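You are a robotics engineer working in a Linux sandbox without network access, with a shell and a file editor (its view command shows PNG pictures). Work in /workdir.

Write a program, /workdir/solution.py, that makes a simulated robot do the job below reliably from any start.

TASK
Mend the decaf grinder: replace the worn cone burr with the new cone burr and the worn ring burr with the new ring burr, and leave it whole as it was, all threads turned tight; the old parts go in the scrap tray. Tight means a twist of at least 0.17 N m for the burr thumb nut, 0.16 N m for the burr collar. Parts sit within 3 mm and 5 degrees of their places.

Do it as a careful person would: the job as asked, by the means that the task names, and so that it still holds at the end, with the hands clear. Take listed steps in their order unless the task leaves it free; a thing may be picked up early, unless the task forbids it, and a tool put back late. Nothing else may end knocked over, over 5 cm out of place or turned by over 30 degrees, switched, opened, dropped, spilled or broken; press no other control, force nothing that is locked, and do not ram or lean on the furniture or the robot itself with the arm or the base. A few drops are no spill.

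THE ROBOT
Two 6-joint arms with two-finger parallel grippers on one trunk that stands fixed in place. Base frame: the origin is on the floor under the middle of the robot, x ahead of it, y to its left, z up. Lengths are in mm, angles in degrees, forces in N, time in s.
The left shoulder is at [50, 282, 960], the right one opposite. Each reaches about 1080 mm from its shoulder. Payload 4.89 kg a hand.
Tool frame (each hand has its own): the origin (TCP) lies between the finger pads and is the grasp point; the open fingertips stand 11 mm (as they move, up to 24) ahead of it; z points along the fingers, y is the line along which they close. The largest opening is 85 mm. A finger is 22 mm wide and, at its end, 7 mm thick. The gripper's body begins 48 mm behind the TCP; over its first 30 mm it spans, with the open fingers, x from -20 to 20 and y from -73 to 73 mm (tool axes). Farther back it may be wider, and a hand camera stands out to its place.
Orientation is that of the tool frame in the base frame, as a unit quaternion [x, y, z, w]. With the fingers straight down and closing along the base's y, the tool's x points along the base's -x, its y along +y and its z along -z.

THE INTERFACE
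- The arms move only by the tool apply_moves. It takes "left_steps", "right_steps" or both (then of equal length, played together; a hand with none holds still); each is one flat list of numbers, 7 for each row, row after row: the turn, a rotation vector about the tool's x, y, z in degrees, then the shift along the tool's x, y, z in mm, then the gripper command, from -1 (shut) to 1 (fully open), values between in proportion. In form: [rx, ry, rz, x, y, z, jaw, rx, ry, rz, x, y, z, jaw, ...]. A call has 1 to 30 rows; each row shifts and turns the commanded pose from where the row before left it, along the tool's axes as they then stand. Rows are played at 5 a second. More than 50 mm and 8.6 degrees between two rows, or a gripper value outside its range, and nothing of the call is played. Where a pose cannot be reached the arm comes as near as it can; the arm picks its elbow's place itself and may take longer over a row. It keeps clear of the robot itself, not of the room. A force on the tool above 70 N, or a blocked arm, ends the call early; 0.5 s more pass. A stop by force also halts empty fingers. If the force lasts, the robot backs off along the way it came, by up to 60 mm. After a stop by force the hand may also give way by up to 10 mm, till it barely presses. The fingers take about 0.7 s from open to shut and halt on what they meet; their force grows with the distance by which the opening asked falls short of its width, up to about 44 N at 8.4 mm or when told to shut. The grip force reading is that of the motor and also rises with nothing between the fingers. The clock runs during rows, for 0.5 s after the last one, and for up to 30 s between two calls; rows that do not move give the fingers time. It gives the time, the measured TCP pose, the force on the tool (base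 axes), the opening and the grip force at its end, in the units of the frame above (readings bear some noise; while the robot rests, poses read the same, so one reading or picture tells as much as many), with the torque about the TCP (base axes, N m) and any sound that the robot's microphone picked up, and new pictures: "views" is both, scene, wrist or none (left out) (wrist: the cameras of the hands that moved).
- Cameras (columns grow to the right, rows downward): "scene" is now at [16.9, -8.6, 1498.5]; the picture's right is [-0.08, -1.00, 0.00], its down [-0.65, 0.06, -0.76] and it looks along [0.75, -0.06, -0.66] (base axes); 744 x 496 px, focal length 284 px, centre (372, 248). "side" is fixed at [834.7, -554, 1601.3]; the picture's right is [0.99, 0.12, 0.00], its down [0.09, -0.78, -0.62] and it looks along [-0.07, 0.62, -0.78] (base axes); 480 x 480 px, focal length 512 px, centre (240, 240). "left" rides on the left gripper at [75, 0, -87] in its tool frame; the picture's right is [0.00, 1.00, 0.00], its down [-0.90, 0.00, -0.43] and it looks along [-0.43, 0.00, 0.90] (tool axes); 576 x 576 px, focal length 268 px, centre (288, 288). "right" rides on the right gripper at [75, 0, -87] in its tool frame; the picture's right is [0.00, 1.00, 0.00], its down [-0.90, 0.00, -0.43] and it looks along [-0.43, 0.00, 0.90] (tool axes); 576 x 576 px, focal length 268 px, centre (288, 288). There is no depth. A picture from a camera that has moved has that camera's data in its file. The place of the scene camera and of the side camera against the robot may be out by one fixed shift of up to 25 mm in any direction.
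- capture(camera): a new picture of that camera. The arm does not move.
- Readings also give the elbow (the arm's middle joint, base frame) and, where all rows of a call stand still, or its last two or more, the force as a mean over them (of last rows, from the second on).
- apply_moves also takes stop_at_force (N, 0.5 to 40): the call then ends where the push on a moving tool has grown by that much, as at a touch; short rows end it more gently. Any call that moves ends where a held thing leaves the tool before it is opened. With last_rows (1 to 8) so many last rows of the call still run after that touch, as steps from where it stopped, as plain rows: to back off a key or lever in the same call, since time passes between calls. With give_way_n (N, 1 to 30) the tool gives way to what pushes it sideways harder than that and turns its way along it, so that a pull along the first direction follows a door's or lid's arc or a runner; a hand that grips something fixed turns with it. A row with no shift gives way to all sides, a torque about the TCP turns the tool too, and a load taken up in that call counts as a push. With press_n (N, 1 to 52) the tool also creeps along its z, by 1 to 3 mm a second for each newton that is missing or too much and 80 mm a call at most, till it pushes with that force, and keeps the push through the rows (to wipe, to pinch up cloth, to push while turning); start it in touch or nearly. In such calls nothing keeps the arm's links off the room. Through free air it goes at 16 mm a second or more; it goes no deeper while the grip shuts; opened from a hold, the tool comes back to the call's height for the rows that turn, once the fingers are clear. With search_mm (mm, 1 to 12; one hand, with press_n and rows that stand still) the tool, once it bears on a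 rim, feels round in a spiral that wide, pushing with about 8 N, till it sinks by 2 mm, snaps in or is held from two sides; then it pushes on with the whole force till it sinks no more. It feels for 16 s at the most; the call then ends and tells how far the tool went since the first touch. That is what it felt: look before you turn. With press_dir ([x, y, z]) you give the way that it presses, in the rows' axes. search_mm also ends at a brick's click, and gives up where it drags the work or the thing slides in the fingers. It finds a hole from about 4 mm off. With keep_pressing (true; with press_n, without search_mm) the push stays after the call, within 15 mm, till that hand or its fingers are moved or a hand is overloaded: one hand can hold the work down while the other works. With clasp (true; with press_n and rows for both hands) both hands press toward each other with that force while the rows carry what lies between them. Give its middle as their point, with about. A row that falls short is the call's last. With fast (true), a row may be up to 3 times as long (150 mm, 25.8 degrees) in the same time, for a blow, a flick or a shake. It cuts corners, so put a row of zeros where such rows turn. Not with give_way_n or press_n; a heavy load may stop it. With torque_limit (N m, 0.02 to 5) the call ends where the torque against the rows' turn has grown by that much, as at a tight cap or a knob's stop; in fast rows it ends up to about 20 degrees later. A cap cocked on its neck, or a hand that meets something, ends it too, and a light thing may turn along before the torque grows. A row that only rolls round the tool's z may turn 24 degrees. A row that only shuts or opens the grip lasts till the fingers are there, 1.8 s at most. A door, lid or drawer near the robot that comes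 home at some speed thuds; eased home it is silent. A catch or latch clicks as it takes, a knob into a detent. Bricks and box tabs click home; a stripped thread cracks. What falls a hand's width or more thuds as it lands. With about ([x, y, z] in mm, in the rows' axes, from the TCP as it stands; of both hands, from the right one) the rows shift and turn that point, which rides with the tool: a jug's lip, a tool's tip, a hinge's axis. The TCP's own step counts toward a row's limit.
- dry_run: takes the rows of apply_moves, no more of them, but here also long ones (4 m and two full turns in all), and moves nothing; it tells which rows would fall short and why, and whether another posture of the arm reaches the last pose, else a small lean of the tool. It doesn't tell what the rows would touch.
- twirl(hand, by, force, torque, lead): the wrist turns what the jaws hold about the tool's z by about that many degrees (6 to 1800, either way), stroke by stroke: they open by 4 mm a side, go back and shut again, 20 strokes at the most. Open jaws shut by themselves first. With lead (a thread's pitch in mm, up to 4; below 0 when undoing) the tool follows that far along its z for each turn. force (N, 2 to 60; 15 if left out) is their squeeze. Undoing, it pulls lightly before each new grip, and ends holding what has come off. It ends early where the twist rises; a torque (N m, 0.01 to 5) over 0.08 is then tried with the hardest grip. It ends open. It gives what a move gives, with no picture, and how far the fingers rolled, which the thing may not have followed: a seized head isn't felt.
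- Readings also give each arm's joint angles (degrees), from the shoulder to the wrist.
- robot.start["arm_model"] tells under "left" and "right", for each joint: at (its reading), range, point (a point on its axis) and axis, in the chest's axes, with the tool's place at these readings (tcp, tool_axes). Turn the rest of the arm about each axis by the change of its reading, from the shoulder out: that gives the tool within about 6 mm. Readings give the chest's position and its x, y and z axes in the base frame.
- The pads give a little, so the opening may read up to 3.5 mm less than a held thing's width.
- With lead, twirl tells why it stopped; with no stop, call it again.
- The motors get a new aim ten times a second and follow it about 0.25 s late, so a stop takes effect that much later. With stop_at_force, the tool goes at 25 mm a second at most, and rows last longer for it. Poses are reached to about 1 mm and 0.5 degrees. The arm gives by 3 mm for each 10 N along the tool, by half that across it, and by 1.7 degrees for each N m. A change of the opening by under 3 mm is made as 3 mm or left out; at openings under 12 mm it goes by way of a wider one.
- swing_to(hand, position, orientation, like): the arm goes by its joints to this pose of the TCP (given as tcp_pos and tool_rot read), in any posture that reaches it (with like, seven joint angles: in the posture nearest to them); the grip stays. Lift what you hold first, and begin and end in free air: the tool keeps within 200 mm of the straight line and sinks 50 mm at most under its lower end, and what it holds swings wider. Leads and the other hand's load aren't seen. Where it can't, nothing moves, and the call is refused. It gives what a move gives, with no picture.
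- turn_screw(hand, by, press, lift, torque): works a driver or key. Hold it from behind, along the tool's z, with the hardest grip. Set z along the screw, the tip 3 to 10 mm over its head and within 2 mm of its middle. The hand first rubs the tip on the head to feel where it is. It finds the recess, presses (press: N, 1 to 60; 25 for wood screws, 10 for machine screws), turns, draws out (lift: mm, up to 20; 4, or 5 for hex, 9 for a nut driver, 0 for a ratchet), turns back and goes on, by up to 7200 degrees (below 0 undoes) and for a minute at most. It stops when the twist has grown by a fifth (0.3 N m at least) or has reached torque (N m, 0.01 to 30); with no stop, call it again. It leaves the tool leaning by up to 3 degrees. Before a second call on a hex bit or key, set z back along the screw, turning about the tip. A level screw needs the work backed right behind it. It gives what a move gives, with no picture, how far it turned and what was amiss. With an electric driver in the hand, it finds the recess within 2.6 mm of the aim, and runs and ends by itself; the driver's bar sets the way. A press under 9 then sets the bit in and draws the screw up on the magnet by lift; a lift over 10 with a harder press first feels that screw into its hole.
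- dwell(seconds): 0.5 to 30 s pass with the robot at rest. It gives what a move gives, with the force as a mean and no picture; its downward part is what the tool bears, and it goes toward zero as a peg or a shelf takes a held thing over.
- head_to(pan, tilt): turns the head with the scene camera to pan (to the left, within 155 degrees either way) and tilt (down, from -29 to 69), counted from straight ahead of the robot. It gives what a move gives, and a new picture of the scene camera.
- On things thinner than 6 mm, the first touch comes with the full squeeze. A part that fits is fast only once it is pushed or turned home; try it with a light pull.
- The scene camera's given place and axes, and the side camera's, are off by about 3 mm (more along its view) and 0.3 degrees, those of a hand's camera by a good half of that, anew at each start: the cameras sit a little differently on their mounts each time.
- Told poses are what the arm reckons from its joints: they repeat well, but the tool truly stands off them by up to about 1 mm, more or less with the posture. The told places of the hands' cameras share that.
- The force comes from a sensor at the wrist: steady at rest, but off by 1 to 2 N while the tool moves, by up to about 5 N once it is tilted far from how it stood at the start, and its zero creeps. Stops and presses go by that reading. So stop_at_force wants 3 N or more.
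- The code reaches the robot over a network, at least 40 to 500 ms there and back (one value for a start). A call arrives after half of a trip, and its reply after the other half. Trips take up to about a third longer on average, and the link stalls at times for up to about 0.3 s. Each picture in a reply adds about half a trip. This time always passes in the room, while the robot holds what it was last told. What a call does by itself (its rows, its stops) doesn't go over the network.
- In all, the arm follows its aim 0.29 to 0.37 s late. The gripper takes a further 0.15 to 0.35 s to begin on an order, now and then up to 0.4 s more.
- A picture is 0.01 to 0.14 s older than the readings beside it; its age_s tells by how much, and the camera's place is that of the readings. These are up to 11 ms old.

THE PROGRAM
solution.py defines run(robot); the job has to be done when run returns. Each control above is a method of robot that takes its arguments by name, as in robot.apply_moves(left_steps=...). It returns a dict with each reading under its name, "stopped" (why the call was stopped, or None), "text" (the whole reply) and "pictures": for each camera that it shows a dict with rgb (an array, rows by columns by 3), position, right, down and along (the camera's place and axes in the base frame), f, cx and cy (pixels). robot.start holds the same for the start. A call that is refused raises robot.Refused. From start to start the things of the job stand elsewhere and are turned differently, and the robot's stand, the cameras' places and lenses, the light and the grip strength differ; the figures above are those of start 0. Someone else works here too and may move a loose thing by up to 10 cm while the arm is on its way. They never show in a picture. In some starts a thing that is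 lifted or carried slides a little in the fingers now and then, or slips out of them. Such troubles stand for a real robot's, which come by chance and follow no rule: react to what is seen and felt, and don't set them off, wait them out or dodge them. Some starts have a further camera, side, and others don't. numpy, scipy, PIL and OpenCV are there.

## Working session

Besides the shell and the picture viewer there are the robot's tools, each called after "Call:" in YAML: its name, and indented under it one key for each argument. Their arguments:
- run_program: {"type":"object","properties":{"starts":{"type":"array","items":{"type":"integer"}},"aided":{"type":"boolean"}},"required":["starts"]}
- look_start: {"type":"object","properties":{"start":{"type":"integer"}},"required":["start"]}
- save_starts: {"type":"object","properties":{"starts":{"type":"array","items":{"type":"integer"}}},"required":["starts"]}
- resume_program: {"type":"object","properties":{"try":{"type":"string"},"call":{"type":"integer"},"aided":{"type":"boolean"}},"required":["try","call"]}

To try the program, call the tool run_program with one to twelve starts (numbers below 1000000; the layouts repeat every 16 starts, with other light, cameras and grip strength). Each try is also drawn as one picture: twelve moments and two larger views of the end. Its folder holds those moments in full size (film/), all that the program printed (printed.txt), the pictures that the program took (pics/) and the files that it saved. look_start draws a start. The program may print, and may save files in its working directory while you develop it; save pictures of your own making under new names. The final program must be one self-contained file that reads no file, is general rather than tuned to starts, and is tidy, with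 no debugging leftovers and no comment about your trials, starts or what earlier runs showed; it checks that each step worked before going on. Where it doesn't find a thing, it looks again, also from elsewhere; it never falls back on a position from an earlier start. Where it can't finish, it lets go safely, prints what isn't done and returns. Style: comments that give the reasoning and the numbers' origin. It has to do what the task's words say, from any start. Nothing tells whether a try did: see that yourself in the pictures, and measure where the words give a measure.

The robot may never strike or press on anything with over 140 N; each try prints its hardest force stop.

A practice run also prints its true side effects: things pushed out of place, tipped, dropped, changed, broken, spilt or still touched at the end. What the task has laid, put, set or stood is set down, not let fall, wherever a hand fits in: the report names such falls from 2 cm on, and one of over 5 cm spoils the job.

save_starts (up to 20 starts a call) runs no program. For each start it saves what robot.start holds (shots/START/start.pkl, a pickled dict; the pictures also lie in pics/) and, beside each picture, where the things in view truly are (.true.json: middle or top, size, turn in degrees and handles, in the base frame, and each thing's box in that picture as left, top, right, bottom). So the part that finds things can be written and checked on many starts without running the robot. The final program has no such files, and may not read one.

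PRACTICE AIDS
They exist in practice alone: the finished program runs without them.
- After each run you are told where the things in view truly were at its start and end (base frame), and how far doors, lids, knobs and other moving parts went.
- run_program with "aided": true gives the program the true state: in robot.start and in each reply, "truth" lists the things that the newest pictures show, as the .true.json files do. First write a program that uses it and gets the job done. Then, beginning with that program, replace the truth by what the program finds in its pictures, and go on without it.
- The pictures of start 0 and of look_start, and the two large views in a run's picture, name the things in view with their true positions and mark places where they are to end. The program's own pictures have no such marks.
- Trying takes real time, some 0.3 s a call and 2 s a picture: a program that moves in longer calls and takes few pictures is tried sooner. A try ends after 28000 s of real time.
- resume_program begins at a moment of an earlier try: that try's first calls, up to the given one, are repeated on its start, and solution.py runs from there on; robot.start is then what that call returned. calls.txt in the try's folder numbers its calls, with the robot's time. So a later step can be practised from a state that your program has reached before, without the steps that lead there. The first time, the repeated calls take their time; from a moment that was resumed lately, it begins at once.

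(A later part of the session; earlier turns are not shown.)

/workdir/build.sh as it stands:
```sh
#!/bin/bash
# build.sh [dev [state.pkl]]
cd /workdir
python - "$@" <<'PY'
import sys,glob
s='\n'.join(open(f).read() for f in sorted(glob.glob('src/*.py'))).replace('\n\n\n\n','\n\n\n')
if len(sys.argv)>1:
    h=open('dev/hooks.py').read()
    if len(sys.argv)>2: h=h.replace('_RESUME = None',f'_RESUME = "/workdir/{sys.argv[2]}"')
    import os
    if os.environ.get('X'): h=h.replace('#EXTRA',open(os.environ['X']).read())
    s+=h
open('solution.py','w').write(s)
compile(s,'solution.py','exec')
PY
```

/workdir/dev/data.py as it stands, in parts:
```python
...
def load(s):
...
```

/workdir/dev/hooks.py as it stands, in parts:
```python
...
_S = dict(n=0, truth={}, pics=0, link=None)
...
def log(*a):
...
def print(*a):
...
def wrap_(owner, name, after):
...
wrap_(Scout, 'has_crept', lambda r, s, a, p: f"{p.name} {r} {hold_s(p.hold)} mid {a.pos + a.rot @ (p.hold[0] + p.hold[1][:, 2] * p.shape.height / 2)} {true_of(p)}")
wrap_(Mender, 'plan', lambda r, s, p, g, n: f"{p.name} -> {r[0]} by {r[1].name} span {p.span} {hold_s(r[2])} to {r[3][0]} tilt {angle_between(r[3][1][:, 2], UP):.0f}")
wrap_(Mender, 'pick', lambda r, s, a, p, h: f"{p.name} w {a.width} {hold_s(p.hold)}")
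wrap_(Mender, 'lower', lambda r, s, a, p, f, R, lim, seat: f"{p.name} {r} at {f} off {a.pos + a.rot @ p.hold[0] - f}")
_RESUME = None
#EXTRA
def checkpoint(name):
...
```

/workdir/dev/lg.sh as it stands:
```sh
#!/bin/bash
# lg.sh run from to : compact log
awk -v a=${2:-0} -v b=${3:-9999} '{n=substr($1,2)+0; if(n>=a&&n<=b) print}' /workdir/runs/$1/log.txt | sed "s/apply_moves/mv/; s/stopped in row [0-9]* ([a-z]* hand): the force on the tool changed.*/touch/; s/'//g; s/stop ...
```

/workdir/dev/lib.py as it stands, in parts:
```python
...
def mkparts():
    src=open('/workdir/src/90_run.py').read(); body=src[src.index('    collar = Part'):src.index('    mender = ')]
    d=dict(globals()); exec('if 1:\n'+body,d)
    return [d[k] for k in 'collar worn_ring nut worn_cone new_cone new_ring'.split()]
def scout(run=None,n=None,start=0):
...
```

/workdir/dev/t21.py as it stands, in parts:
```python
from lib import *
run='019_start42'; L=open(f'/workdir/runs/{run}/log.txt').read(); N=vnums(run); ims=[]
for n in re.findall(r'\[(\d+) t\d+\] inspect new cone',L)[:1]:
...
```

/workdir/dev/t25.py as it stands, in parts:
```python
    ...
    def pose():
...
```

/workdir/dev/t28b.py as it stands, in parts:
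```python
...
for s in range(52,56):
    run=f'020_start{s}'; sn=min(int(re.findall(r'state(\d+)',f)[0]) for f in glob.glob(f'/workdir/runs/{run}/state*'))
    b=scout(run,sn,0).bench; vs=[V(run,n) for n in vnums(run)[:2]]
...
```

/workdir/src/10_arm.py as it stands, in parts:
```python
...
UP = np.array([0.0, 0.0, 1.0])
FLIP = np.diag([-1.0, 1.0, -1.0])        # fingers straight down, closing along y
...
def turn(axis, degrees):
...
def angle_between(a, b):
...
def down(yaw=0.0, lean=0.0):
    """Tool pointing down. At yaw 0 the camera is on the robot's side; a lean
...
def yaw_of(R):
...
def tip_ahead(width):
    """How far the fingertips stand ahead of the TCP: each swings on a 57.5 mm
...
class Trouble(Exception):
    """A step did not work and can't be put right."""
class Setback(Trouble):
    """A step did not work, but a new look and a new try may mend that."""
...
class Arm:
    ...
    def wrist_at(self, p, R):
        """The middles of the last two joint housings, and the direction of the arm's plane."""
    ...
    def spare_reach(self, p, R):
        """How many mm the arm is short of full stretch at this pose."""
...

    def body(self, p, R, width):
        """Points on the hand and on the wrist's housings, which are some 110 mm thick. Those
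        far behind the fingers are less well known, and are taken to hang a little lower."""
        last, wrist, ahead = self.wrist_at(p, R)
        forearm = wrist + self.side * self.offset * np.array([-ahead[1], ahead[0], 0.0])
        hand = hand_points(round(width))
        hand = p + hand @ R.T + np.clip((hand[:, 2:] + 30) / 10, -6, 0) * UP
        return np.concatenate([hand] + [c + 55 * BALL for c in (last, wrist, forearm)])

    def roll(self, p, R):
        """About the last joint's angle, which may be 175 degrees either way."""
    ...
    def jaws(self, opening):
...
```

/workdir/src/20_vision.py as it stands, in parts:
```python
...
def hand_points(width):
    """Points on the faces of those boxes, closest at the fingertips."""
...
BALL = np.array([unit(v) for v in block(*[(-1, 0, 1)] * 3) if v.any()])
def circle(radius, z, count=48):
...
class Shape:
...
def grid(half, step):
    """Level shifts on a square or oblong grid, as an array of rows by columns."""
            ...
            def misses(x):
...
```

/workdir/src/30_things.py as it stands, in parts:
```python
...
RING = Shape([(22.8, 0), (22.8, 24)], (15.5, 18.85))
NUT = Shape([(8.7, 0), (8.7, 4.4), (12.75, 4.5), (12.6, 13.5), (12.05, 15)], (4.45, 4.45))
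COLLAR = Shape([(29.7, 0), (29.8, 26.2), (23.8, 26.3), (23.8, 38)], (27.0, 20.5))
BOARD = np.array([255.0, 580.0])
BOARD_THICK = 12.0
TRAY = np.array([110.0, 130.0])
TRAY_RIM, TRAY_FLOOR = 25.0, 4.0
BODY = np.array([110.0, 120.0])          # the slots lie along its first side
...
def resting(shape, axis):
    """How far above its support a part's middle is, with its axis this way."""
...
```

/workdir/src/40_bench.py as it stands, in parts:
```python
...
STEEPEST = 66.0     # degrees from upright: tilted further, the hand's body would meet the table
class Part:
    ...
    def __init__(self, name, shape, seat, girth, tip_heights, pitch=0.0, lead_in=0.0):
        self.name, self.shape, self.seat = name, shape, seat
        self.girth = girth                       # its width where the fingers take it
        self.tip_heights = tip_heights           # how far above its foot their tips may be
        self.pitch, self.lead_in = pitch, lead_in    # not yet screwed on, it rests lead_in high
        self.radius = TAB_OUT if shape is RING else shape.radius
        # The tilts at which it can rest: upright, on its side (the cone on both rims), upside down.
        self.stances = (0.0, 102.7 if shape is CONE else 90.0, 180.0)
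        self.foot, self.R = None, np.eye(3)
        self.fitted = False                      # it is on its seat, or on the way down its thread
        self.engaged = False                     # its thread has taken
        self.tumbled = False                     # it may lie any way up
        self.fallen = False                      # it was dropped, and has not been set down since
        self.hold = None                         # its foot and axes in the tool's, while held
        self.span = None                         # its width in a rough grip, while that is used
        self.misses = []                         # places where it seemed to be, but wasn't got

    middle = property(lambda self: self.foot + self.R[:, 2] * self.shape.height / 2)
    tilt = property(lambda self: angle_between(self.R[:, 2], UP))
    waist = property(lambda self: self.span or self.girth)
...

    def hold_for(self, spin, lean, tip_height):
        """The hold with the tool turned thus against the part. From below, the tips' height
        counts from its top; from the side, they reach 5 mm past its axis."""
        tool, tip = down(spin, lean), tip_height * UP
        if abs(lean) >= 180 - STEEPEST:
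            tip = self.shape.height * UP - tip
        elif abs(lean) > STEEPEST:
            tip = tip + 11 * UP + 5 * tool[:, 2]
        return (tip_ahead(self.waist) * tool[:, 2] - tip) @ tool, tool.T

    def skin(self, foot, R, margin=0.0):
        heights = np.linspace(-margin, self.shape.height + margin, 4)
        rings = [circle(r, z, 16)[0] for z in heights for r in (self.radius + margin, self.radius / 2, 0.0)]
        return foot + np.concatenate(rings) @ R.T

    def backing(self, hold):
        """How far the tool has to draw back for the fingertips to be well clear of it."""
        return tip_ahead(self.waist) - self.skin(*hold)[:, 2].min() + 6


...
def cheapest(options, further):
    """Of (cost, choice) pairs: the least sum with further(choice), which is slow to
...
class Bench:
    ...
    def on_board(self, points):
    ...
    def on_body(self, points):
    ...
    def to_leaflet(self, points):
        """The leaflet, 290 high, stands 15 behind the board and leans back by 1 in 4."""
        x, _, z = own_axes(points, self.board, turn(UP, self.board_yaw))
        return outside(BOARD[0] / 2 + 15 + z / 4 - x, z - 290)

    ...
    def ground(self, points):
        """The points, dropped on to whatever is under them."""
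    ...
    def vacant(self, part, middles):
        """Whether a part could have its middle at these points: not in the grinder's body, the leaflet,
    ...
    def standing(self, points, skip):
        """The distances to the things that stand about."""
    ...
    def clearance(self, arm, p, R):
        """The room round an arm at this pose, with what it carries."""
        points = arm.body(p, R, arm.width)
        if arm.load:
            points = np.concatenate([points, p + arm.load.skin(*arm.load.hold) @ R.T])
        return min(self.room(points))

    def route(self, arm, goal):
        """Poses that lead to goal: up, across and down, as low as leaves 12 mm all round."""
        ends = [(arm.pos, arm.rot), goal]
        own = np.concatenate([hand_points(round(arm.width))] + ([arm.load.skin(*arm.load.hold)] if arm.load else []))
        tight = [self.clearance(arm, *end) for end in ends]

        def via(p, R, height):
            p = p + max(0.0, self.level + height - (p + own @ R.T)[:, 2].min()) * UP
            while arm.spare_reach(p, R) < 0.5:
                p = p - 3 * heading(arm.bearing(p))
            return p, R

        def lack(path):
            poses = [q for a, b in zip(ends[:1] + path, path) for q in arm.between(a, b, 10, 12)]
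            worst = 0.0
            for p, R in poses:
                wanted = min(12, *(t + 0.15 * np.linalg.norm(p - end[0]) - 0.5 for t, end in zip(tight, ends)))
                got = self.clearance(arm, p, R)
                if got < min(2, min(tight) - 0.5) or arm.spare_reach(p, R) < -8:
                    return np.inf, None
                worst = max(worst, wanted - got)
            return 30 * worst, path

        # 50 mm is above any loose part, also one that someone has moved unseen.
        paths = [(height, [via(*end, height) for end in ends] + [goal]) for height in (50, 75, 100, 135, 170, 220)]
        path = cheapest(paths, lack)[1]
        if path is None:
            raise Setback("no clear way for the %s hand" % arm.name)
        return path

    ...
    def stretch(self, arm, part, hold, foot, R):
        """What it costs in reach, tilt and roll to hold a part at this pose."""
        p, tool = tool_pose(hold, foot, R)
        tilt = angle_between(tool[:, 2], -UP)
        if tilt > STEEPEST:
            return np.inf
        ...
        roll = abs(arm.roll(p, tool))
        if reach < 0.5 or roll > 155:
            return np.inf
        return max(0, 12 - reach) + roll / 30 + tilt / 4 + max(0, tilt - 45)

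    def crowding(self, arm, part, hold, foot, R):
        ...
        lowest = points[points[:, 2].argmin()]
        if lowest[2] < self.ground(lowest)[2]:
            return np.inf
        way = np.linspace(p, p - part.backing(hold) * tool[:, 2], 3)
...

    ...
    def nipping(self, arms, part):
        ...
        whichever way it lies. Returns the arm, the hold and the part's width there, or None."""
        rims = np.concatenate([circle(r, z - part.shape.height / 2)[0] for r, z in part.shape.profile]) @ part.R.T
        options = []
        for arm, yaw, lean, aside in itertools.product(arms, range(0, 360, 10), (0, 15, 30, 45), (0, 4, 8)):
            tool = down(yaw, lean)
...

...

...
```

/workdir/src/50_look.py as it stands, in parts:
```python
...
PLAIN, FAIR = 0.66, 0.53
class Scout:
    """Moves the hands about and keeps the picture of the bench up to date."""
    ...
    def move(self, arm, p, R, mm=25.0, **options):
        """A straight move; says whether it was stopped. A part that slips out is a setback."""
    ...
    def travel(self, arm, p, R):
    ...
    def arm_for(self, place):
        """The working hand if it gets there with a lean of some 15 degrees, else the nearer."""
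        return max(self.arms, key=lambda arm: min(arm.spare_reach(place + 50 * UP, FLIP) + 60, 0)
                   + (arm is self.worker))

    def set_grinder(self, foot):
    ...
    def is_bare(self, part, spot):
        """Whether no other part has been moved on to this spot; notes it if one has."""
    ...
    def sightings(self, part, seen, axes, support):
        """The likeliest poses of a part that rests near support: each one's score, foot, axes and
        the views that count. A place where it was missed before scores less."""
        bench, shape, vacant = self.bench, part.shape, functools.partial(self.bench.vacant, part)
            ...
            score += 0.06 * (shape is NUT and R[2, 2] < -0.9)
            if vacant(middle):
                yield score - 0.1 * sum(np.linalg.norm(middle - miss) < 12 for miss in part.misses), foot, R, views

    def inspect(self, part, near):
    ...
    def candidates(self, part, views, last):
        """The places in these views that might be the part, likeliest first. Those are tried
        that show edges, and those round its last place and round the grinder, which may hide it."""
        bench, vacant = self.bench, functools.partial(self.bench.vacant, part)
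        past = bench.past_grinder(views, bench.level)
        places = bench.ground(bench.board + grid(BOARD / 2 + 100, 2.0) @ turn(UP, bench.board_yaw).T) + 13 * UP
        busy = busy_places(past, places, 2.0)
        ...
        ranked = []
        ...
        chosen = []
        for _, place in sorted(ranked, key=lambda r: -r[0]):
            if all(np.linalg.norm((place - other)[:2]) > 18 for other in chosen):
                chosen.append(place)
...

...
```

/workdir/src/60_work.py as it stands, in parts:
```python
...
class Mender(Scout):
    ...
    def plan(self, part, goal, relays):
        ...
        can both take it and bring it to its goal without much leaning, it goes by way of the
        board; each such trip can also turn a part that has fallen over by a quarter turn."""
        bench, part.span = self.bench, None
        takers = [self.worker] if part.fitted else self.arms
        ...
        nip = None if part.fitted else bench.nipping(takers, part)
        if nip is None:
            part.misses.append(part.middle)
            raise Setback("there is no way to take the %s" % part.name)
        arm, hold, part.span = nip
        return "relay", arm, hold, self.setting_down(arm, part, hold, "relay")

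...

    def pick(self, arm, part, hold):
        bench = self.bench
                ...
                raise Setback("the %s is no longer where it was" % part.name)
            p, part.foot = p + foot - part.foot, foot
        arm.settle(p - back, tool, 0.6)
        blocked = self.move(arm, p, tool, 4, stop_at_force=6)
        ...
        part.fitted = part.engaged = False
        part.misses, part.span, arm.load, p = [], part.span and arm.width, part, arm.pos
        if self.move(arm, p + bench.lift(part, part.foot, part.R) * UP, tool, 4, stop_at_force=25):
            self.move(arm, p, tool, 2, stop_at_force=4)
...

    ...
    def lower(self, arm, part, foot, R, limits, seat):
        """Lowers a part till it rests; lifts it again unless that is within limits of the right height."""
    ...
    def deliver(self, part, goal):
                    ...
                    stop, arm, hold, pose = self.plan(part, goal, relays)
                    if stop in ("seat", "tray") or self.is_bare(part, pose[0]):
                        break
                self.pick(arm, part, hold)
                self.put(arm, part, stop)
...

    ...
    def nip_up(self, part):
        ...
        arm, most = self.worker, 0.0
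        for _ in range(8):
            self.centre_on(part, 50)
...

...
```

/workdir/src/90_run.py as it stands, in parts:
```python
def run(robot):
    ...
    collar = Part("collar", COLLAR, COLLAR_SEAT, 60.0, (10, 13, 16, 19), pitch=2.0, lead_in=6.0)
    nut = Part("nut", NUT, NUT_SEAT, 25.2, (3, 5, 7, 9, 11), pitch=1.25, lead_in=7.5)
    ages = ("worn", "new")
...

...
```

View /tmp/a.png

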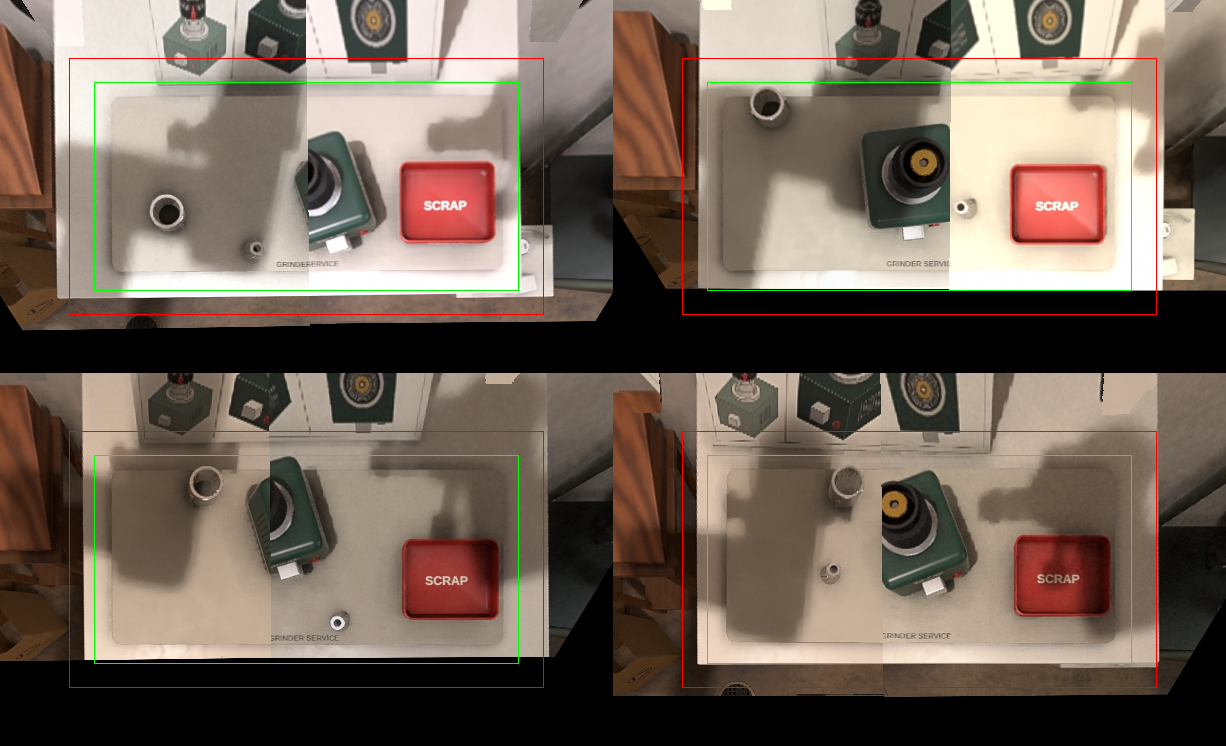

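```bash
cd /workdir; cp -r src backup/src_023; python - <<'PY'
def sub(f, a, b):
    s=open(f).read(); assert s.count(a)==1,(f,a,s.count(a)); open(f,'w').write(s.replace(a,b))
# own room
sub('src/10_arm.py','''    def body(self, p, R, width):
        """Points on the hand and on the wrist's housings, which are some 110 mm thick. Those
        far behind the fingers are less well known, and are taken to hang a little lower."""
        last, wrist, ahead = self.wrist_at(p, R)
        forearm = wrist + self.side * self.offset * np.array([-ahead[1], ahead[0], 0.0])
        hand = hand_points(round(width))
        hand = p + hand @ R.T + np.clip((hand[:, 2:] + 30) / 10, -6, 0) * UP
        return np.concatenate([hand] + [c + 55 * BALL for c in (last, wrist, forearm)])
''','''    def housings(self, p, R):
        """The middles of the wrist's three housings, some 110 mm thick; the last ends the forearm."""
        last, wrist, ahead = self.wrist_at(p, R)
        return np.array([last, wrist, wrist + self.side * self.offset * np.array([-ahead[1], ahead[0], 0.0])])

    def body(self, p, R, width):
        """Points on the hand and on those housings. What is far behind the fingers is less well
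        known, and is taken to hang a little lower."""
        hand = hand_points(round(width))
        hand = p + hand @ R.T + np.clip((hand[:, 2:] + 30) / 10, -6, 0) * UP
        return np.concatenate([hand] + [c + 55 * BALL for c in self.housings(p, R)])

    def own_room(self, p, R):
        """How far the open hand is from crowding its forearm, and the wrist the other hand at rest.
        To keep clear of itself the robot may swing to another posture, heedless of the table; so
        some 30 mm are left between the skins."""
        housings, hand = self.housings(p, R), hand_points(85)
        forearm = np.linalg.norm(hand[hand[:, 2] > -126] - (housings[2] - p) @ R, axis=1).min()
        other = np.linalg.norm(housings[:, :2] - self.rest[:2] * [1, -1], axis=1).min()
        return min(forearm - 85, other - 165)
''')
sub('src/40_bench.py','''        return min(self.room(points))
''','''        return min(*self.room(points), arm.own_room(p, R))
''')
sub('src/40_bench.py','''        if lowest[2] < self.ground(lowest)[2]:
''','''        if lowest[2] < self.ground(lowest)[2] or arm.own_room(p, tool) < 3:
''')
sub('src/40_bench.py','''        """Poses that lead to goal: up, across and down, as low as leaves 12 mm all round."""''',
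'''        """Poses that lead to goal: up, across and down, as low as leaves 12 mm all round.
        If need be, a leaning hand is set upright for the way across."""''')
sub('src/40_bench.py','''        paths = [(height, [via(*end, height) for end in ends] + [goal]) for height in (50, 75, 100, 135, 170, 220)]
        path = cheapest(paths, lack)[1]
''','''        upright = [ends[0]] + [(p, down(yaw_of(R))) for p, R in ends] + [ends[1]]
        paths = [(height + more, [via(*stop, height) for stop in stops] + [goal])
                 for height in (50, 75, 100, 135, 170, 220) for more, stops in ((0, ends), (200, upright))]
        path = cheapest(paths, lack)[1]
''')
sub('src/50_look.py','''        """The working hand if it gets there with a lean of some 15 degrees, else the nearer."""
        return max(self.arms, key=lambda arm: min(arm.spare_reach(place + 50 * UP, FLIP) + 60, 0)
                   + (arm is self.worker))
''','''        """The working hand if it gets there freely with a lean of some 15 degrees, else the nearer."""
        p = place + 50 * UP
        return max(self.arms, key=lambda arm: min(arm.spare_reach(p, FLIP) + 60, arm.own_room(p, FLIP) - 45, 0)
                   + (arm is self.worker))
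''')
# leaflet, table
sub('src/30_things.py','''BOARD_THICK = 12.0
''','''BOARD_THICK = 12.0
TABLE = BOARD + [60, 130]                # what there mostly is of it round the board
''')
sub('src/40_bench.py','''stands 15 behind the board and leans''','''stands 24 or more behind the board and leans''')
sub('src/40_bench.py','''BOARD[0] / 2 + 15 + z / 4 - x''','''BOARD[0] / 2 + 24 + z / 4 - x''')
sub('src/50_look.py','''grid(BOARD / 2 + 100, 2.0)''','''grid(TABLE / 2, 2.0)''')
sub('src/50_look.py','''        for _, place in sorted(ranked, key=lambda r: -r[0]):
''','''        for _, place in sorted(ranked, key=lambda r: 0.1 * (bench.on_board(r[1]) < 0) - r[0]):
''')
sub('src/50_look.py','''which may hide it."""
        bench, vacant''','''which may hide it.
        Off the board, edges are mostly the table's own, and count for less."""
        bench, vacant''')
# misses
sub('src/50_look.py','''A place where it was missed before scores less."""''','''A doubtful one, in a place where it was missed before, scores less."""''')
sub('src/50_look.py','''            if vacant(middle):
                yield score - 0.1 * sum(np.linalg.norm(middle - miss) < 12 for miss in part.misses), foot, R, views
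''','''            score -= 0.1 * (score < PLAIN) * sum(np.linalg.norm(middle - miss) < 12 for miss in part.misses)
            if vacant(middle):
                yield score, foot, R, views
''')
# balked
sub('src/40_bench.py','''but wasn't got
''','''but wasn't got
        self.balked = []                         # tool axes with which it wasn't got
        self.drags = 0                           # how often it has been drawn out of a corner
''')
sub('src/40_bench.py','''        return max(0, 12 - reach) + roll / 30 + tilt / 4 + max(0, tilt - 45)
''','''        failed = sum(np.abs(tool - other).max() < 0.5 for other in part.balked)
        return max(0, 12 - reach) + roll / 30 + tilt / 4 + max(0, tilt - 45) + 25 * failed
''')
sub('src/40_bench.py','''        """What it costs in reach, tilt and roll to hold a part at this pose."""''','''        """What it costs in reach, tilt and roll to hold a part at this pose; more if much the
        same has just failed."""''')
sub('src/60_work.py','''            part.misses.append(part.middle)
            raise Setback("the fingers did not''','''            part.misses.append(part.middle)
            part.balked.append(tool)
            raise Setback("the fingers did not''')
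sub('src/60_work.py','''        part.misses, part.span, arm.load, p = [], part.span and arm.width, part, arm.pos
''','''        part.misses, part.balked = [], []
        part.span, arm.load, p = part.span and arm.width, part, arm.pos
''')
# pick shift
sub('src/60_work.py','''            p, part.foot = p + foot - part.foot, foot
''','''            shift = foot - part.foot
            if angle_between(tool[:, 2], -UP) > 25:       # a slanting view can't tell distance from height
                shift = tool[:, 1] * (shift @ tool[:, 1])
            p, part.foot = p + shift, part.foot + shift
''')
# nut slide
sub('src/40_bench.py','''        tool, tip = down(spin, lean), tip_height * UP
        if abs(lean) >= 180 - STEEPEST:
''','''        tool, tip = down(spin, lean), tip_height * UP
        if self.shape is NUT and abs(abs(lean) - 90) >= 90 - STEEPEST:
            # It is so low that slanting pads take it with their corners, or it would squirt out.
            tip = tip + 7 * tool[2, 0] * tool[:, 0] * [np.sign(-tool[2, 2])] * 1
        if abs(lean) >= 180 - STEEPEST:
''')
sub('src/90_run.py','''(3, 5, 7, 9, 11)''','''(3, 4.5, 6, 7.5, 9)''')
s=open('src/40_bench.py').read()
a=s.index('    def hold_for'); b=s.index('    def skin')
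s=s[:a]+'''    def hold_for(self, spin, lean, tip_height):
        """The hold with the tool turned thus against the part. From below, the tips' height
        counts from its top; from the side, they reach 5 mm past its axis. The nut is so low
        that slanting pads have to take it with their corners, or it squirts out of them."""
        tool = down(spin, lean)
        corner = 7 * (self.shape is NUT) * tool[2, 0] * tool[:, 0]
        if abs(lean) <= STEEPEST:
            tip = tip_height * UP + corner
        elif abs(lean) >= 180 - STEEPEST:
            tip = (self.shape.height - tip_height) * UP - corner
        else:
            tip = (tip_height + 11) * UP + 5 * tool[:, 2]
        return (tip_ahead(self.waist) * tool[:, 2] - tip) @ tool, tool.T

'''+s[b:]
s+='''
    def dragging(self, arms, part):
        """For a part that no grip fits: the arm and pose that set the shut fingertips on its top,
        and the level pull of 20 mm that leads furthest into the open; or None."""
        pulls, low = circle(20.0, 0.0, 24)[0], self.ground(part.middle) + 10 * UP
        open_by = [self.standing(low + t * pulls, part) for t in (0, 0.5, 1, 2, 3)]
        gain = np.minimum(np.minimum.accumulate(open_by[:0:-1])[::-1], 50).sum(0)
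        gain = np.where(np.minimum(*open_by[1:3]) > open_by[0] - 1, gain, -np.inf)
        if gain.max() == -np.inf or self.on_body(part.middle) > 0:
            return None
        pull, top = pulls[gain.argmax()], part.middle + resting(part.shape, -part.R[:, 2]) * UP
        options = []
        for arm, yaw, lean in itertools.product(arms, range(0, 360, 15), (0, 15, 30)):
            R = down(yaw, lean)
            p = top - tip_ahead(0) * R[:, 2]
            if min(arm.spare_reach(p + 20 * UP, R), arm.own_room(p, R)) > 5 and abs(arm.roll(p, R)) < 155:
                options.append((lean + abs(arm.roll(p, R)) / 30, (arm, p, R, pull)))

        def further(choice):
            arm, p, R, _ = choice
            room = min(self.room(np.concatenate([arm.body(p + t * pull - 6 * UP, R, 0) for t in (0, 1)]), part))
            return np.inf if room < 1.4 else 2 * max(0, 10 - room), choice

        return cheapest(options, further)[1]
'''
open('src/40_bench.py','w').write(s)
sub('src/40_bench.py','''        gain = np.minimum(np.minimum.accumulate(open_by[:0:-1])[::-1], 50).sum(0)
        gain = np.where(np.minimum(*open_by[1:3]) > open_by[0] - 1, gain, -np.inf)
''','''        gain = np.where(np.minimum(*open_by[1:3]) > open_by[0] - 1, np.minimum(open_by, 50).sum(0), -np.inf)
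''')
sub('src/60_work.py','''        if nip is None:
            part.misses.append(part.middle)
            raise Setback("there is no way to take the %s" % part.name)
''','''        if nip is None:
            return None, None, None, None
''')
sub('src/60_work.py','''    def pick(self, arm, part, hold):''','''    def drag(self, part):
        """Draws a cornered part toward the open under the shut fingertips, which press with some 6 N
        or, in a bore, hook it. Twice at most, lest the tray be drawn out of its place with it."""
        way = self.bench.dragging(self.arms, part) if part.drags < 2 else None
        if way is None:
            part.misses.append(part.middle)
            raise Setback("there is no way to take the %s" % part.name)
        arm, p, R, pull = way
        arm.jaws(0)
        self.travel(arm, p + 20 * UP, R)
        part.foot, part.tumbled, part.drags = part.foot + pull / 2, True, part.drags + 1
        self.move(arm, p - 4 * UP, R, 2, stop_at_force=4)
        self.move(arm, arm.pos - 2 * UP, R)
        self.move(arm, arm.pos + pull, R, 2, stop_at_force=15)
        self.move(arm, arm.pos + 35 * UP, R, 5)

    def pick(self, arm, part, hold):''')
sub('src/60_work.py','''                    if stop in ("seat", "tray") or self.is_bare(part, pose[0]):
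                        break
''','''                    if stop not in ("board", "relay") or self.is_bare(part, pose[0]):
                        break
                if stop is None:
                    self.drag(part)
                    continue
''')
sub('src/60_work.py','''by a quarter turn."""''','''by a quarter turn.
        The stop is None if no grip fits."""''')
sub('dev/hooks.py','''lambda r, s, p, g, n: f"{p.name} -> {r[0]} by''','''lambda r, s, p, g, n: r[0] and f"{p.name} -> {r[0]} by''')
sub('dev/hooks.py','''_RESUME = None
''','''wrap_(Bench, 'dragging', lambda r, s, a, p: f"{p.name} {r and (r[0].name, r[1], r[2][:, 2], r[3])}")
_RESUME = None
''')
PY
./build.sh; cat dev/t20.py
```

```text
# offline planner test: all layouts, nominal + fallen parts
from lib import *
def setup(s):
    m=scout(start=s); b=m.bench; T=load(s)[1]
    c=np.array(T['burr collar']['centre'],float); c[2]=772
    b.grinder_yaw=T['grinder motor unit']['yaw']; m.set_grinder(c)
    b.tray=np.array([*T['scrap tray']['centre'][:2],772.]); b.tray_yaw=T['scrap tray']['yaw']+90
    b.board=np.array([*T['grinder service board']['centre'][:2],772.]); b.board_yaw=wrap(T['grinder service board']['yaw']+90,180)
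    m.worker=max(m.arms,key=lambda a:a.spare_reach(c+160*UP,FLIP))
    for p in b.parts[4:]:
        t=T[p.name]; p.R=turn(UP,t['yaw']); p.foot=b.ground(np.array(t['centre'],float))
    return m
def deliver(m,p,goal):
    out=''; relays=0
    for _ in range(6):
        if m.has_arrived(p,goal): return out
        t=time.time()
        try: stop,arm,hold,pose=m.plan(p,goal,relays)
        except Trouble as e: return out+f' FAIL({p.middle.round()} ax{p.R[:,2].round(1)})'
        piv=np.degrees(np.arctan2(hold[1][0,2],-hold[1][2,2]))
        out+=f' {stop[0]}{arm.name[0].upper()}{abs(piv):.0f}'+(f'[{time.time()-t:.0f}s]' if time.time()-t>8 else '')
        p.foot,p.R=pose; p.fitted=stop=='seat'; relays+=stop=='relay'
    return out+' LOOP'
if __name__=='__main__':
  mode=sys.argv[1]; rng=np.random.default_rng(int(sys.argv[2]))
  for s in range(16):
    m=setup(s); b=m.bench; collar,wr,nut,wc,nc,nr=b.parts; o=[]
    for p,goal in ((collar,'board'),(wr,'tray'),(nut,'board'),(wc,'tray'),(nc,'seat'),(nut,'seat'),(nr,'seat'),(collar,'seat')):
        tag=''
        if mode!='n' and rng.random()<float(sys.argv[3]):
            base=b.grinder if p.fitted or mode=='d' and rng.random()<.5 else p.foot
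            for _ in range(300):
                st=0 if mode=='m' else rng.choice(p.stances); R=turn(UP,rng.uniform(0,360))@turn([0,1,0],st)@turn(UP,rng.uniform(0,360))
                at=b.ground(base+heading(rng.uniform(0,360))*rng.uniform(30,100 if mode=='m' else 130)); foot=lay(p.shape,at,R)
                pts=np.concatenate([circle(r,z,24)[0] for r,z in p.shape.profile])@R.T+foot
                a,c=b.room(pts,p)
                if a>-0.5 and c>1 and (mode=='d' or (not p.fitted and b.on_board(at)>p.radius and b.on_body(at)<0)): p.foot,p.R,p.fitted=foot,R,False; tag=f'*{st:.0f}'+('top' if at[2]>800 else '')+f'/{c:.0f}'; break
        o.append(p.name.replace(' burr','').replace('worn ','w').replace('new ','n')+tag+deliver(m,p,goal))
    print(s,m.worker.name[0],'|'.join(x for x in o if mode=='n' or '*' in x or 'FAIL' in x),flush=True)
```

```bash
cd /workdir/dev; python - <<'PY'
s=open('t20.py').read()
s=s.replace("        piv=np.degrees","""        if stop is None:
            w=m.bench.dragging(m.arms,p) if p.drags<2 else None
            if w is None: return out+f' FAIL({p.middle.round()} ax{p.R[:,2].round(1)})'
            p.drags+=1; p.foot=p.foot+w[3]*0.75; out+=' drag'; continue
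        piv=np.degrees""").replace("for _ in range(6):","for _ in range(8):")
open('t20.py','w').write(s)
PY
(timeout 570 python t20.py n 0 > /tmp/n.txt 2>&1 &) ; timeout 570 python t20.py d 1 0.3 > /tmp/d.txt 2>&1; cat /tmp/n.txt /tmp/d.txt
```

```text
0 r collar bR0|wring tR0|nut bR0|wcone tR0|ncone sR0|nut sR0|nring sR0|collar sR0
1 r collar bR0|wring tR0|nut bR0|wcone tR0|ncone sR0|nut sR0|nring sR0|collar sR0
2 l collar bL0|wring tL5|nut bL0|wcone tL15|ncone sL0|nut sL0|nring sL0|collar sL0
3 r collar bR0|wring tR0|nut bR0|wcone tR0|ncone sR0|nut sR0|nring rL0 sR0|collar sR0
4 r collar bR0|wring tR0|nut bR0|wcone tR0|ncone sR0|nut sR0|nring sR15|collar sR0
5 l collar bL0|wring tL0|nut bL0|wcone tL5|ncone sL0|nut sL0|nring sL0|collar sL0
6 r collar bR0|wring tR0|nut bR0|wcone tR0|ncone sR0|nut sR0|nring rL5 sR0|collar sR0
7 r collar bR0|wring tR0|nut bR0|wcone tR0|ncone sR0|nut sR0|nring sR15|collar sR0
8 r collar bR0|wring tR0|nut bR0|wcone tR0|ncone sR0|nut sR0|nring rL0 sR0|collar sR0
9 r collar bR0|wring tR0|nut bR0|wcone tR5|ncone rL0 sR5|nut sR5|nring sR15|collar sR5
10 r collar bR0|wring tR0|nut bR0|wcone tR0|ncone rL0 sR0|nut sR0|nring rL30[10s] sR0|collar sR0
11 r collar bR0|wring tR0|nut bR0|wcone tR0|ncone rL0 sR5|nut sR0|nring rL5 sR0|collar sR0
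12 r collar bR0|wring tR5|nut bR0|wcone tR5|ncone rL0 sR5|nut sR5|nring rL0 sR5|collar sR5
13 l collar bL0|wring tL15|nut bL0|wcone rL0 tR0|ncone sL10|nut sL0|nring sL0|collar sL0
14 r collar bR0|wring tR0|nut bR0|wcone tR0|ncone sR0|nut sR0|nring sR10|collar sR0
15 l collar bL0|wring tL10|nut bL0|wcone rL0 tR0|ncone sL0|nut sL0|nring sL0|collar sL0
0 r nut*0/18|wcone*0/19 tR0|ncone*0/108 sR0|nring*90/115 rL45[8s] sR0
1 r wring*180/30 tR175|wcone*180top/10 tR180[11s]|nut*90top/10 sR25[16s]|nring*0/5 sR0
2 l collar*180/24 rL135[13s] rL45 sL0
3 r wring*90top/10 tR90|ncone*180/70 rL130[10s] rL50 sR0|nring*0/9 sR0
4 r nut*0top/10 bR0
5 l nut*90/34 rL90[9s] rL55[8s]|collar*0/9 sL0
6 r wcone*0top/10 tR0|ncone*103top/10 rR50 sR0|nut*0/28 sR0|collar*0/170 sR0
7 r wring*180/4 tL155|nring*0/9 sR0|collar*180/18 rL135[25s] rR45 sR0
8 r nut*90/35 rL90 rL45[14s]|wcone*103/13 tR115[8s]|ncone*103/6 rL115 rL60 sR0|nut*180/117 rL130[36s] rL45[14s] sR0
9 r collar*90top/10 bL40|wring*180/6 rL140[11s] tR90[10s]|nut*90/2 FAIL([ 879. -216.  789.] ax[0.2 1.  0. ])|wcone*0/13 tR0[8s]|nut FAIL([ 879. -216.  789.] ax[0.2 1.  0. ])|nring*0/3 FAIL([ 975. -167.  784.] ax[0. 0. 1.])
10 r wcone*103/9 rL55 tR0|nut*180/37 rL115 rR65 sR0
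11 r nring*180/5 rL140[18s] rL40[9s] sR0
12 r nut*90/30 rL55|nring*90/16 rL90[10s] rL40[10s] sR5
13 l nut*90top/10 rR90 rR45[13s]|nring*0/36 sL5|collar*0/14 sL15
14 r nut*0top/10 bR0|wcone*0/17 tR0
15 l collar*90/15 rR90 bR40|nut*180top/10 rL130[35s] rL45[12s]|wcone*180/31 tR180[10s]|ncone*180/62 rR135[9s] rR50 sL0|nring*180top/10 rL135[22s] rL40[10s] sL0
```

```bash
cd /workdir; python - <<'PY'
def sub(f, a, b):
    s=open(f).read(); assert s.count(a)==1,(f,a,s.count(a)); open(f,'w').write(s.replace(a,b))
sub('src/40_bench.py','''            room = min(self.room(np.concatenate([arm.body(p + t * pull - 6 * UP, R, 0) for t in (0, 1)]), part))
''','''            p = p - (6 if part.shape in (RING, COLLAR) else 2) * UP        # the tips may enter a wide bore
            room = min(self.room(np.concatenate([arm.body(q, R, 0) for q in (p, p + pull)]), part))
''')
PY
cat > dev/mkstate.py <<'E'
# mkstate.py run call : a mid-step state for resuming right after an emulated drop
from lib import *
for run,call in zip(sys.argv[1::2],map(int,sys.argv[2::2])):
    sn=max(n for n in (int(re.findall(r'state(\d+)',f)[0]) for f in glob.glob(f'/workdir/runs/{run}/state*')) if n<=call)
    st=pickle.load(open(f'/workdir/runs/{run}/state{sn}.pkl','rb')); L=open(f'/workdir/runs/{run}/log.txt').read()
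    t,name,hand=re.findall(rf'\[{call} t(\d+)\] DROP (.*?) hand \[(.*?)\]',L)[0]
    m=scout(run,sn,0); i=[p.name for p in m.bench.parts].index(name)
    st['parts'][i].update(foot=m.bench.ground(np.array(hand.split(),float)),R=np.eye(3),fitted=False,tumbled=True,fallen=True,engaged=False); st['n']=call
    st['arms']=[(e,0.0,False) for e,o,p in st['arms']]
    pickle.dump(st,open(f'/workdir/dev/resume_{t}.pkl','wb')); print(run,t,st['key'])
E
cat > dev/x5.py <<'E'
# resume by the robot's time; stop after the resumed step
import glob as _glob
_init = Scout.__init__
def _init2(self, robot, parts):
    global _RESUME
    _init(self, robot, parts)
_run0 = run
def run(robot):
    global _RESUME
    f = [f for f in _glob.glob('/workdir/dev/resume_*.pkl') if abs(int(f.split('_')[-1][:-4]) - robot.start['time']) < 1.1]
    _RESUME = f[0]; Scout.survey = lambda s: None
    _search = Scout.search
    Scout.search = lambda s, *a: _search(s, *a) if _S.get('resumed') else None
    _p = globals()['print']
    def p(*a):
        _p(*a)
        if a[0] == 'done:' and _S.get('resumed'): raise Trouble('enough')
    globals()['print'] = p
    _run0(robot)
E
cd dev; python mkstate.py 023_start59 198 023_start60 186 023_start66 97 023_start67 213 023_start64 244; cd ..; X=dev/x5.py ./build.sh dev
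```

```text
023_start59 674 ('scrap', 'worn cone burr')
023_start60 556 ('scrap', 'worn ring burr')
023_start66 338 ('deliver', 'collar', 'board')
023_start67 741 ('deliver', 'nut', 'board')
023_start64 743 ('deliver', 'new cone burr', 'seat')
```

Call:
resume_program:
  try: "023_start60"
  call: 186
  aided: true

```text
start 60: the program ran to its end; ended at 776 s after 76 calls; force stops 0; side effects: none; picture: runs/026_start60/film.png
truly, at the start (base frame, mm): grinder motor unit middle [871.0, -61.0, 829.0], turned -81.0 degrees; new cone burr middle [911.0, 301.0, 779.0], turned -97.0 degrees; new ring burr middle [923.0, 234.0, 784.0], turned 101.0 degrees; burr thumb nut middle [880.0, -59.0, 881.0], turned -81.0 degrees; burr collar middle [880.0, -59.0, 869.0], turned -81.0 degrees; worn cone burr middle [880.0, -59.0, 861.0], turned -81.0 degrees; worn ring burr middle [880.0, -59.0, 860.0], turned -81.0 degrees; burr scrap top [831.0, -208.0, 776.0], turned -90.0 degrees; scrap tray middle [831.0, -208.0, 784.0], turned -90.0 degrees
truly, at the end (base frame, mm): grinder motor unit middle [871.0, -61.0, 829.0], turned -81.0 degrees; new cone burr middle [911.0, 301.0, 779.0], turned -97.0 degrees; new ring burr middle [843.0, 226.0, 784.0], turned 108.0 degrees; burr thumb nut middle [880.0, -59.0, 881.0], turned -81.0 degrees; burr collar middle [799.0, 76.0, 791.0], turned -83.0 degrees; worn cone burr middle [880.0, -59.0, 861.0], turned -81.0 degrees; worn ring burr middle [827.0, -226.0, 788.0], turned 108.0 degrees; burr scrap top [827.0, -209.0, 776.0], turned -91.0 degrees; scrap tray middle [827.0, -209.0, 784.0], turned -91.0 degrees
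260 stopping: enough
```

Call:
resume_program:
  try: "023_start59"
  call: 198
  aided: true

```text
start 59: the program ran to its end; ended at 1438 s after 148 calls; force stops 0; side effects: burr old cone was dropped, not set down; picture: runs/027_start59/film.png
truly, at the start (base frame, mm): grinder motor unit middle [783.0, -46.0, 829.0], turned -70.0 degrees; new cone burr middle [922.0, 212.0, 785.0], turned 93.0 degrees; new ring burr middle [930.0, 141.0, 784.0], turned -125.0 degrees; burr thumb nut middle [791.0, -43.0, 881.0], turned -70.0 degrees; burr collar middle [791.0, -43.0, 869.0], turned -70.0 degrees; worn cone burr middle [791.0, -43.0, 861.0], turned -70.0 degrees; worn ring burr middle [791.0, -43.0, 860.0], turned -70.0 degrees; burr scrap top [787.0, -203.0, 776.0], turned -91.0 degrees; scrap tray middle [787.0, -203.0, 784.0], turned -91.0 degrees
truly, at the end (base frame, mm): grinder motor unit middle [783.0, -46.0, 829.0], turned -70.0 degrees; new cone burr middle [922.0, 212.0, 785.0], turned 93.0 degrees; new ring burr middle [930.0, 141.0, 784.0], turned -125.0 degrees; burr thumb nut middle [851.0, -124.0, 779.0], turned 167.0 degrees; burr collar middle [769.0, 105.0, 791.0], turned -54.0 degrees; worn cone burr middle [751.0, -199.0, 788.0], turned -15.0 degrees; worn ring burr middle [786.0, -210.0, 788.0], turned 6.0 degrees; burr scrap top [787.0, -204.0, 776.0], turned -91.0 degrees; scrap tray middle [787.0, -204.0, 784.0], turned -91.0 degrees
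345 stopping: enough
```

```bash
cd /workdir; W=190 dev/lg.sh 026_start60 | grep -v "not done"; echo; W=190 dev/lg.sh 027_start59 | grep -v "not done\|near.* 0\.[0-4]. \["
```

```text
[0 t0] ## done: find the grinder and the new burrs
[0 t0] ## done: take the collar off
[186 t0] ===== scrap worn ring burr
[189 t561] best_turn tray [-3. -0.8 0. ] 178.8 0.94
[195 t572] inspect worn ring burr near [ 836. -193. 787.9] 0.26 [0.25, 0.25, 0.24] 
[201 t606] candidates worn ring burr [[800.0, -247.0, 788.0], [796.0, 100.0, 784.0], [781.0, 111.0, 785.0], [787.0, -223.0, 789.0]] true [801.0, -247.0, 788.0] y120.0 t0
[207 t648] inspect worn ring burr near [ 799.9 -246.6 787.9] 0.76 [0.75, 0.72, 0.55] [ 799.8 -246.6 787.8] tilt 0 true [801.0, -247.0, 788.0] y120.0 t0
[207 t648] find_tabs 120.0 x1.2
[207 t648] dragging worn ring burr (right, array([ 799.8, -246.6, 824.1]), array([ 0., 0., -1.]), array([10. , 17.3, 0. ]))
[217 t687] best_turn tray [0. 0. 0.] 178.8 0.93
[223 t698] inspect worn ring burr near [ 804.8 -237.9 787.8] 0.83 [0.81, 0.78, 0.58] [ 807.5 -232.7 787.6] tilt 0 true [808.0, -233.0, 788.0] y118.0 t0
[223 t698] find_tabs 46.0 x1.1
[223 t698] plan worn ring burr -> tray by right span None [-6.8 0. 36.4] pivot 25.0 to [ 825.7 -224.8 775.9] tilt 0
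[227 t714] shift pick [0. 0. 0.] 0.84
[235 t728] pick worn ring burr w 45.6 [-7.1 0. 38. ] pivot 25.0
[239 t732] has_crept worn ring burr True [-9.2 0. 42.6] pivot 25.0 mid [ 818.2 -220.4 813.5] true [818.0, -221.0, 817.0] y125.0 t4
[243 t740] has_crept worn ring burr True [-6.5 0. 43.4] pivot 19.0 mid [ 825.6 -215.4 819.4] true [825.0, -217.0, 823.0] y35.0 t4
[247 t747] has_crept worn ring burr False [-6.5 0. 43.4] pivot 19.0 mid [ 826.1 -225.1 818.3] true [827.0, -225.0, 822.0] y109.0 t8
[248 t752] mv {saf4} [832.7, -221.7, 818.5] F [-1.1, -0.9, -1.9] T -0.04 w 45.6 | touch
[248 t752] lower worn ring burr True at [ 825.7 -224.8 775.9] off [ 0.1 -0.6 -0.6]
[254 t761] best_turn tray [0. 0. 0.] 178.8 0.94
[260 t771] inspect worn ring burr near [ 825.8 -225.4 787.3] 0.81 [0.78] [ 825.9 -225.7 787.8] tilt 0 true [827.0, -226.0, 788.0] y108.0 t0
[260 t771] find_tabs 97.0 x1.2
[260 t771] ## done: take the worn ring burr out
[260 t771] ## stopping: enough
[262 t776] END real 346 cpu 113

[0 t0] ## done: find the grinder and the new burrs
[0 t0] ## done: take the collar off
[0 t0] ## done: take the worn ring burr out
[0 t0] ## done: take the nut off
[198 t0] ===== scrap worn cone burr
[201 t678] best_turn tray [ 0. -1.5 0. ] 178.5 0.95
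[213 t728] candidates worn cone burr [[748.0, -192.0, 783.0], [818.0, -119.0, 787.0], [838.0, 374.0, 771.0], [858.0, -166.0, 787.0]] true [749.0, -191.0, 788.0] y-23.0 t103
[219 t770] inspect worn cone burr near [ 748.5 -192.3 783.2] 0.64 [0.61, 0.6, 0.6] [ 748.9 -190.4 788.5] tilt 103 true [749.0, -191.0, 788.0] y-23.0 t103
[244 t888] dragging worn cone burr (right, array([ 748.9, -190.4, 829.5]), array([ 0., 0., -1.]), array([14.1, 14.1, 0. ]))
[247 t926] mv {saf4} [748.5, -190.6, 827.7] F [-1.1, -0.8, 0.8] T 0.01 w 0.0 | touch
[253 t936] best_turn tray [0. 0.8 0. ] 178.5 0.94
[259 t945] inspect worn cone burr near [ 756. -183.4 788.5] 0.63 [0.61, 0.61, 0.6] [ 750. -195. 787.6] tilt 103 true [750.0, -196.0, 788.0] y-15.0 t103
[265 t986] candidates worn cone burr [[754.0, 142.0, 784.0], [750.0, -195.0, 783.0], [828.0, -155.0, 788.0], [791.0, -42.0, 857.0]] true [750.0, -196.0, 788.0] y-15.0 t103
[280 t1061] inspect worn cone burr near [ 749.7 -195.3 783.2] 0.67 [0.64, 0.63, 0.62] [ 750. -194.9 788. ] tilt 103 true [750.0, -196.0, 788.0] y-15.0 t103
[280 t1061] dragging worn cone burr (right, array([ 750. , -194.9, 829.1]), array([ 0., 0., -1.]), array([ 5.2, 19.3, 0. ]))
[283 t1077] mv {saf4} [750.0, -194.7, 827.9] F [0.7, -0.9, 0.1] T 0.02 w 0.0 | touch
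[289 t1087] best_turn tray [0. 0. 0.] 178.5 0.94
[295 t1097] inspect worn cone burr near [ 752.6 -185.3 788. ] 0.64 [0.63, 0.63, 0.63] [ 750. -197.4 788.2] tilt 102 true [751.0, -199.0, 788.0] y-15.0 t103
[301 t1138] candidates worn cone burr [[750.0, -198.0, 783.0], [754.0, 142.0, 784.0], [863.0, -47.0, 783.0], [791.0, -42.0, 857.0]] true [751.0, -199.0, 788.0] y-15.0 t103
[307 t1179] inspect worn cone burr near [ 749.9 -198.3 783.2] 0.68 [0.66, 0.66, 0.63] [ 750.2 -197.6 787.7] tilt 103 true [751.0, -199.0, 788.0] y-15.0 t103
[307 t1179] ## trying again: there is no way to take the worn cone burr
[309 t1191] best_turn tray [0. 0. 0.] 178.5 0.95
[315 t1200] inspect worn cone burr near [ 750.2 -197.6 787.7] 0.56 [0.64, 0.64, 0.64] [ 750.3 -197.4 788. ] tilt 103 true [751.0, -199.0, 788.0] y-15.0 t103
[321 t1241] candidates worn cone burr [[833.0, -65.0, 853.0], [750.0, -198.0, 787.0], [745.0, -252.0, 788.0], [828.0, -155.0, 788.0]] true [751.0, -199.0, 788.0] y-15.0 t103
[333 t1322] inspect worn cone burr near [ 750.2 -197.6 787.2] 0.55 [0.64, 0.62, 0.62] [ 750.2 -197.7 787.8] tilt 102 true [751.0, -199.0, 788.0] y-15.0 t103
[345 t1404] ## done: take the worn cone burr out
[345 t1404] ## stopping: enough
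[346 t1438] END real 1475 cpu 747
```

```bash
cd /workdir; python - <<'PY'
def sub(f, a, b):
    s=open(f).read(); assert s.count(a)==1,(f,a,s.count(a)); open(f,'w').write(s.replace(a,b))
sub('src/40_bench.py','''        pull, top = pulls[gain.argmax()], part.middle + resting(part.shape, -part.R[:, 2]) * UP
        options = []
''','''        pull, rims, options = pulls[gain.argmax()], part.rims(), []
        top = part.middle + rims[rims[:, 2] > rims[:, 2].max() - 1].mean(0)
''')
sub('src/40_bench.py','''        rims = np.concatenate([circle(r, z - part.shape.height / 2)[0] for r, z in part.shape.profile]) @ part.R.T
        options = []
''','''        rims, options = part.rims(), []
''')
sub('src/40_bench.py','''    def backing(self, hold):''','''    def rims(self):
        """Points on its rims as it lies, counted from its middle."""
        return np.concatenate([circle(r, z - self.shape.height / 2)[0] for r, z in self.shape.profile]) @ self.R.T

    def backing(self, hold):''')
PY
X=dev/x5.py ./build.sh dev
```

```text
(no output)
```

Call:
resume_program:
  try: "023_start59"
  call: 198
  aided: true

```text
start 59: the program ran to its end; ended at 1702 s after 208 calls; force stops 0; side effects: burr old cone was dropped, not set down; picture: runs/028_start59/film.png
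truly, at the start (base frame, mm): grinder motor unit middle [783.0, -46.0, 829.0], turned -70.0 degrees; new cone burr middle [922.0, 212.0, 785.0], turned 93.0 degrees; new ring burr middle [930.0, 141.0, 784.0], turned -125.0 degrees; burr thumb nut middle [791.0, -43.0, 881.0], turned -70.0 degrees; burr collar middle [791.0, -43.0, 869.0], turned -70.0 degrees; worn cone burr middle [791.0, -43.0, 861.0], turned -70.0 degrees; worn ring burr middle [791.0, -43.0, 860.0], turned -70.0 degrees; burr scrap top [787.0, -203.0, 776.0], turned -91.0 degrees; scrap tray middle [787.0, -203.0, 784.0], turned -91.0 degrees
truly, at the end (base frame, mm): grinder motor unit middle [783.0, -46.0, 829.0], turned -70.0 degrees; new cone burr middle [922.0, 212.0, 785.0], turned 93.0 degrees; new ring burr middle [930.0, 141.0, 784.0], turned -125.0 degrees; burr thumb nut middle [851.0, -124.0, 779.0], turned 167.0 degrees; burr collar middle [769.0, 105.0, 791.0], turned -54.0 degrees; worn cone burr middle [749.0, -193.0, 788.0], turned -19.0 degrees; worn ring burr middle [786.0, -210.0, 788.0], turned 7.0 degrees; burr scrap top [787.0, -204.0, 776.0], turned -91.0 degrees; scrap tray middle [787.0, -204.0, 784.0], turned -91.0 degrees
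405 stopping: enough
```

Call:
resume_program:
  try: "023_start67"
  call: 213
  aided: true

```text
start 67: the program ran to its end; ended at 1296 s after 136 calls; force stops 0; side effects: none; picture: runs/029_start67/film.png
truly, at the start (base frame, mm): grinder motor unit middle [856.0, -184.0, 829.0], turned -54.0 degrees; new cone burr middle [822.0, 73.0, 785.0], turned -71.0 degrees; new ring burr middle [882.0, 125.0, 784.0], turned 107.0 degrees; burr thumb nut middle [864.0, -179.0, 881.0], turned -54.0 degrees; burr collar middle [864.0, -179.0, 869.0], turned -54.0 degrees; worn ring burr middle [864.0, -179.0, 860.0], turned -54.0 degrees; burr scrap top [804.0, -348.0, 776.0], turned -90.0 degrees; scrap tray middle [804.0, -348.0, 784.0], turned -90.0 degrees
truly, at the end (base frame, mm): grinder motor unit middle [856.0, -184.0, 829.0], turned -54.0 degrees; new cone burr middle [822.0, 73.0, 785.0], turned -71.0 degrees; new ring burr middle [882.0, 125.0, 784.0], turned 107.0 degrees; burr thumb nut middle [747.0, 33.0, 779.0], turned -160.0 degrees; burr collar middle [793.0, -53.0, 791.0], turned -65.0 degrees; worn cone burr middle [864.0, -178.0, 861.0], turned -54.0 degrees; worn ring burr middle [804.0, -354.0, 788.0], turned -84.0 degrees; burr scrap top [804.0, -348.0, 776.0], turned -90.0 degrees; scrap tray middle [804.0, -348.0, 784.0], turned -90.0 degrees
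347 stopping: enough
```

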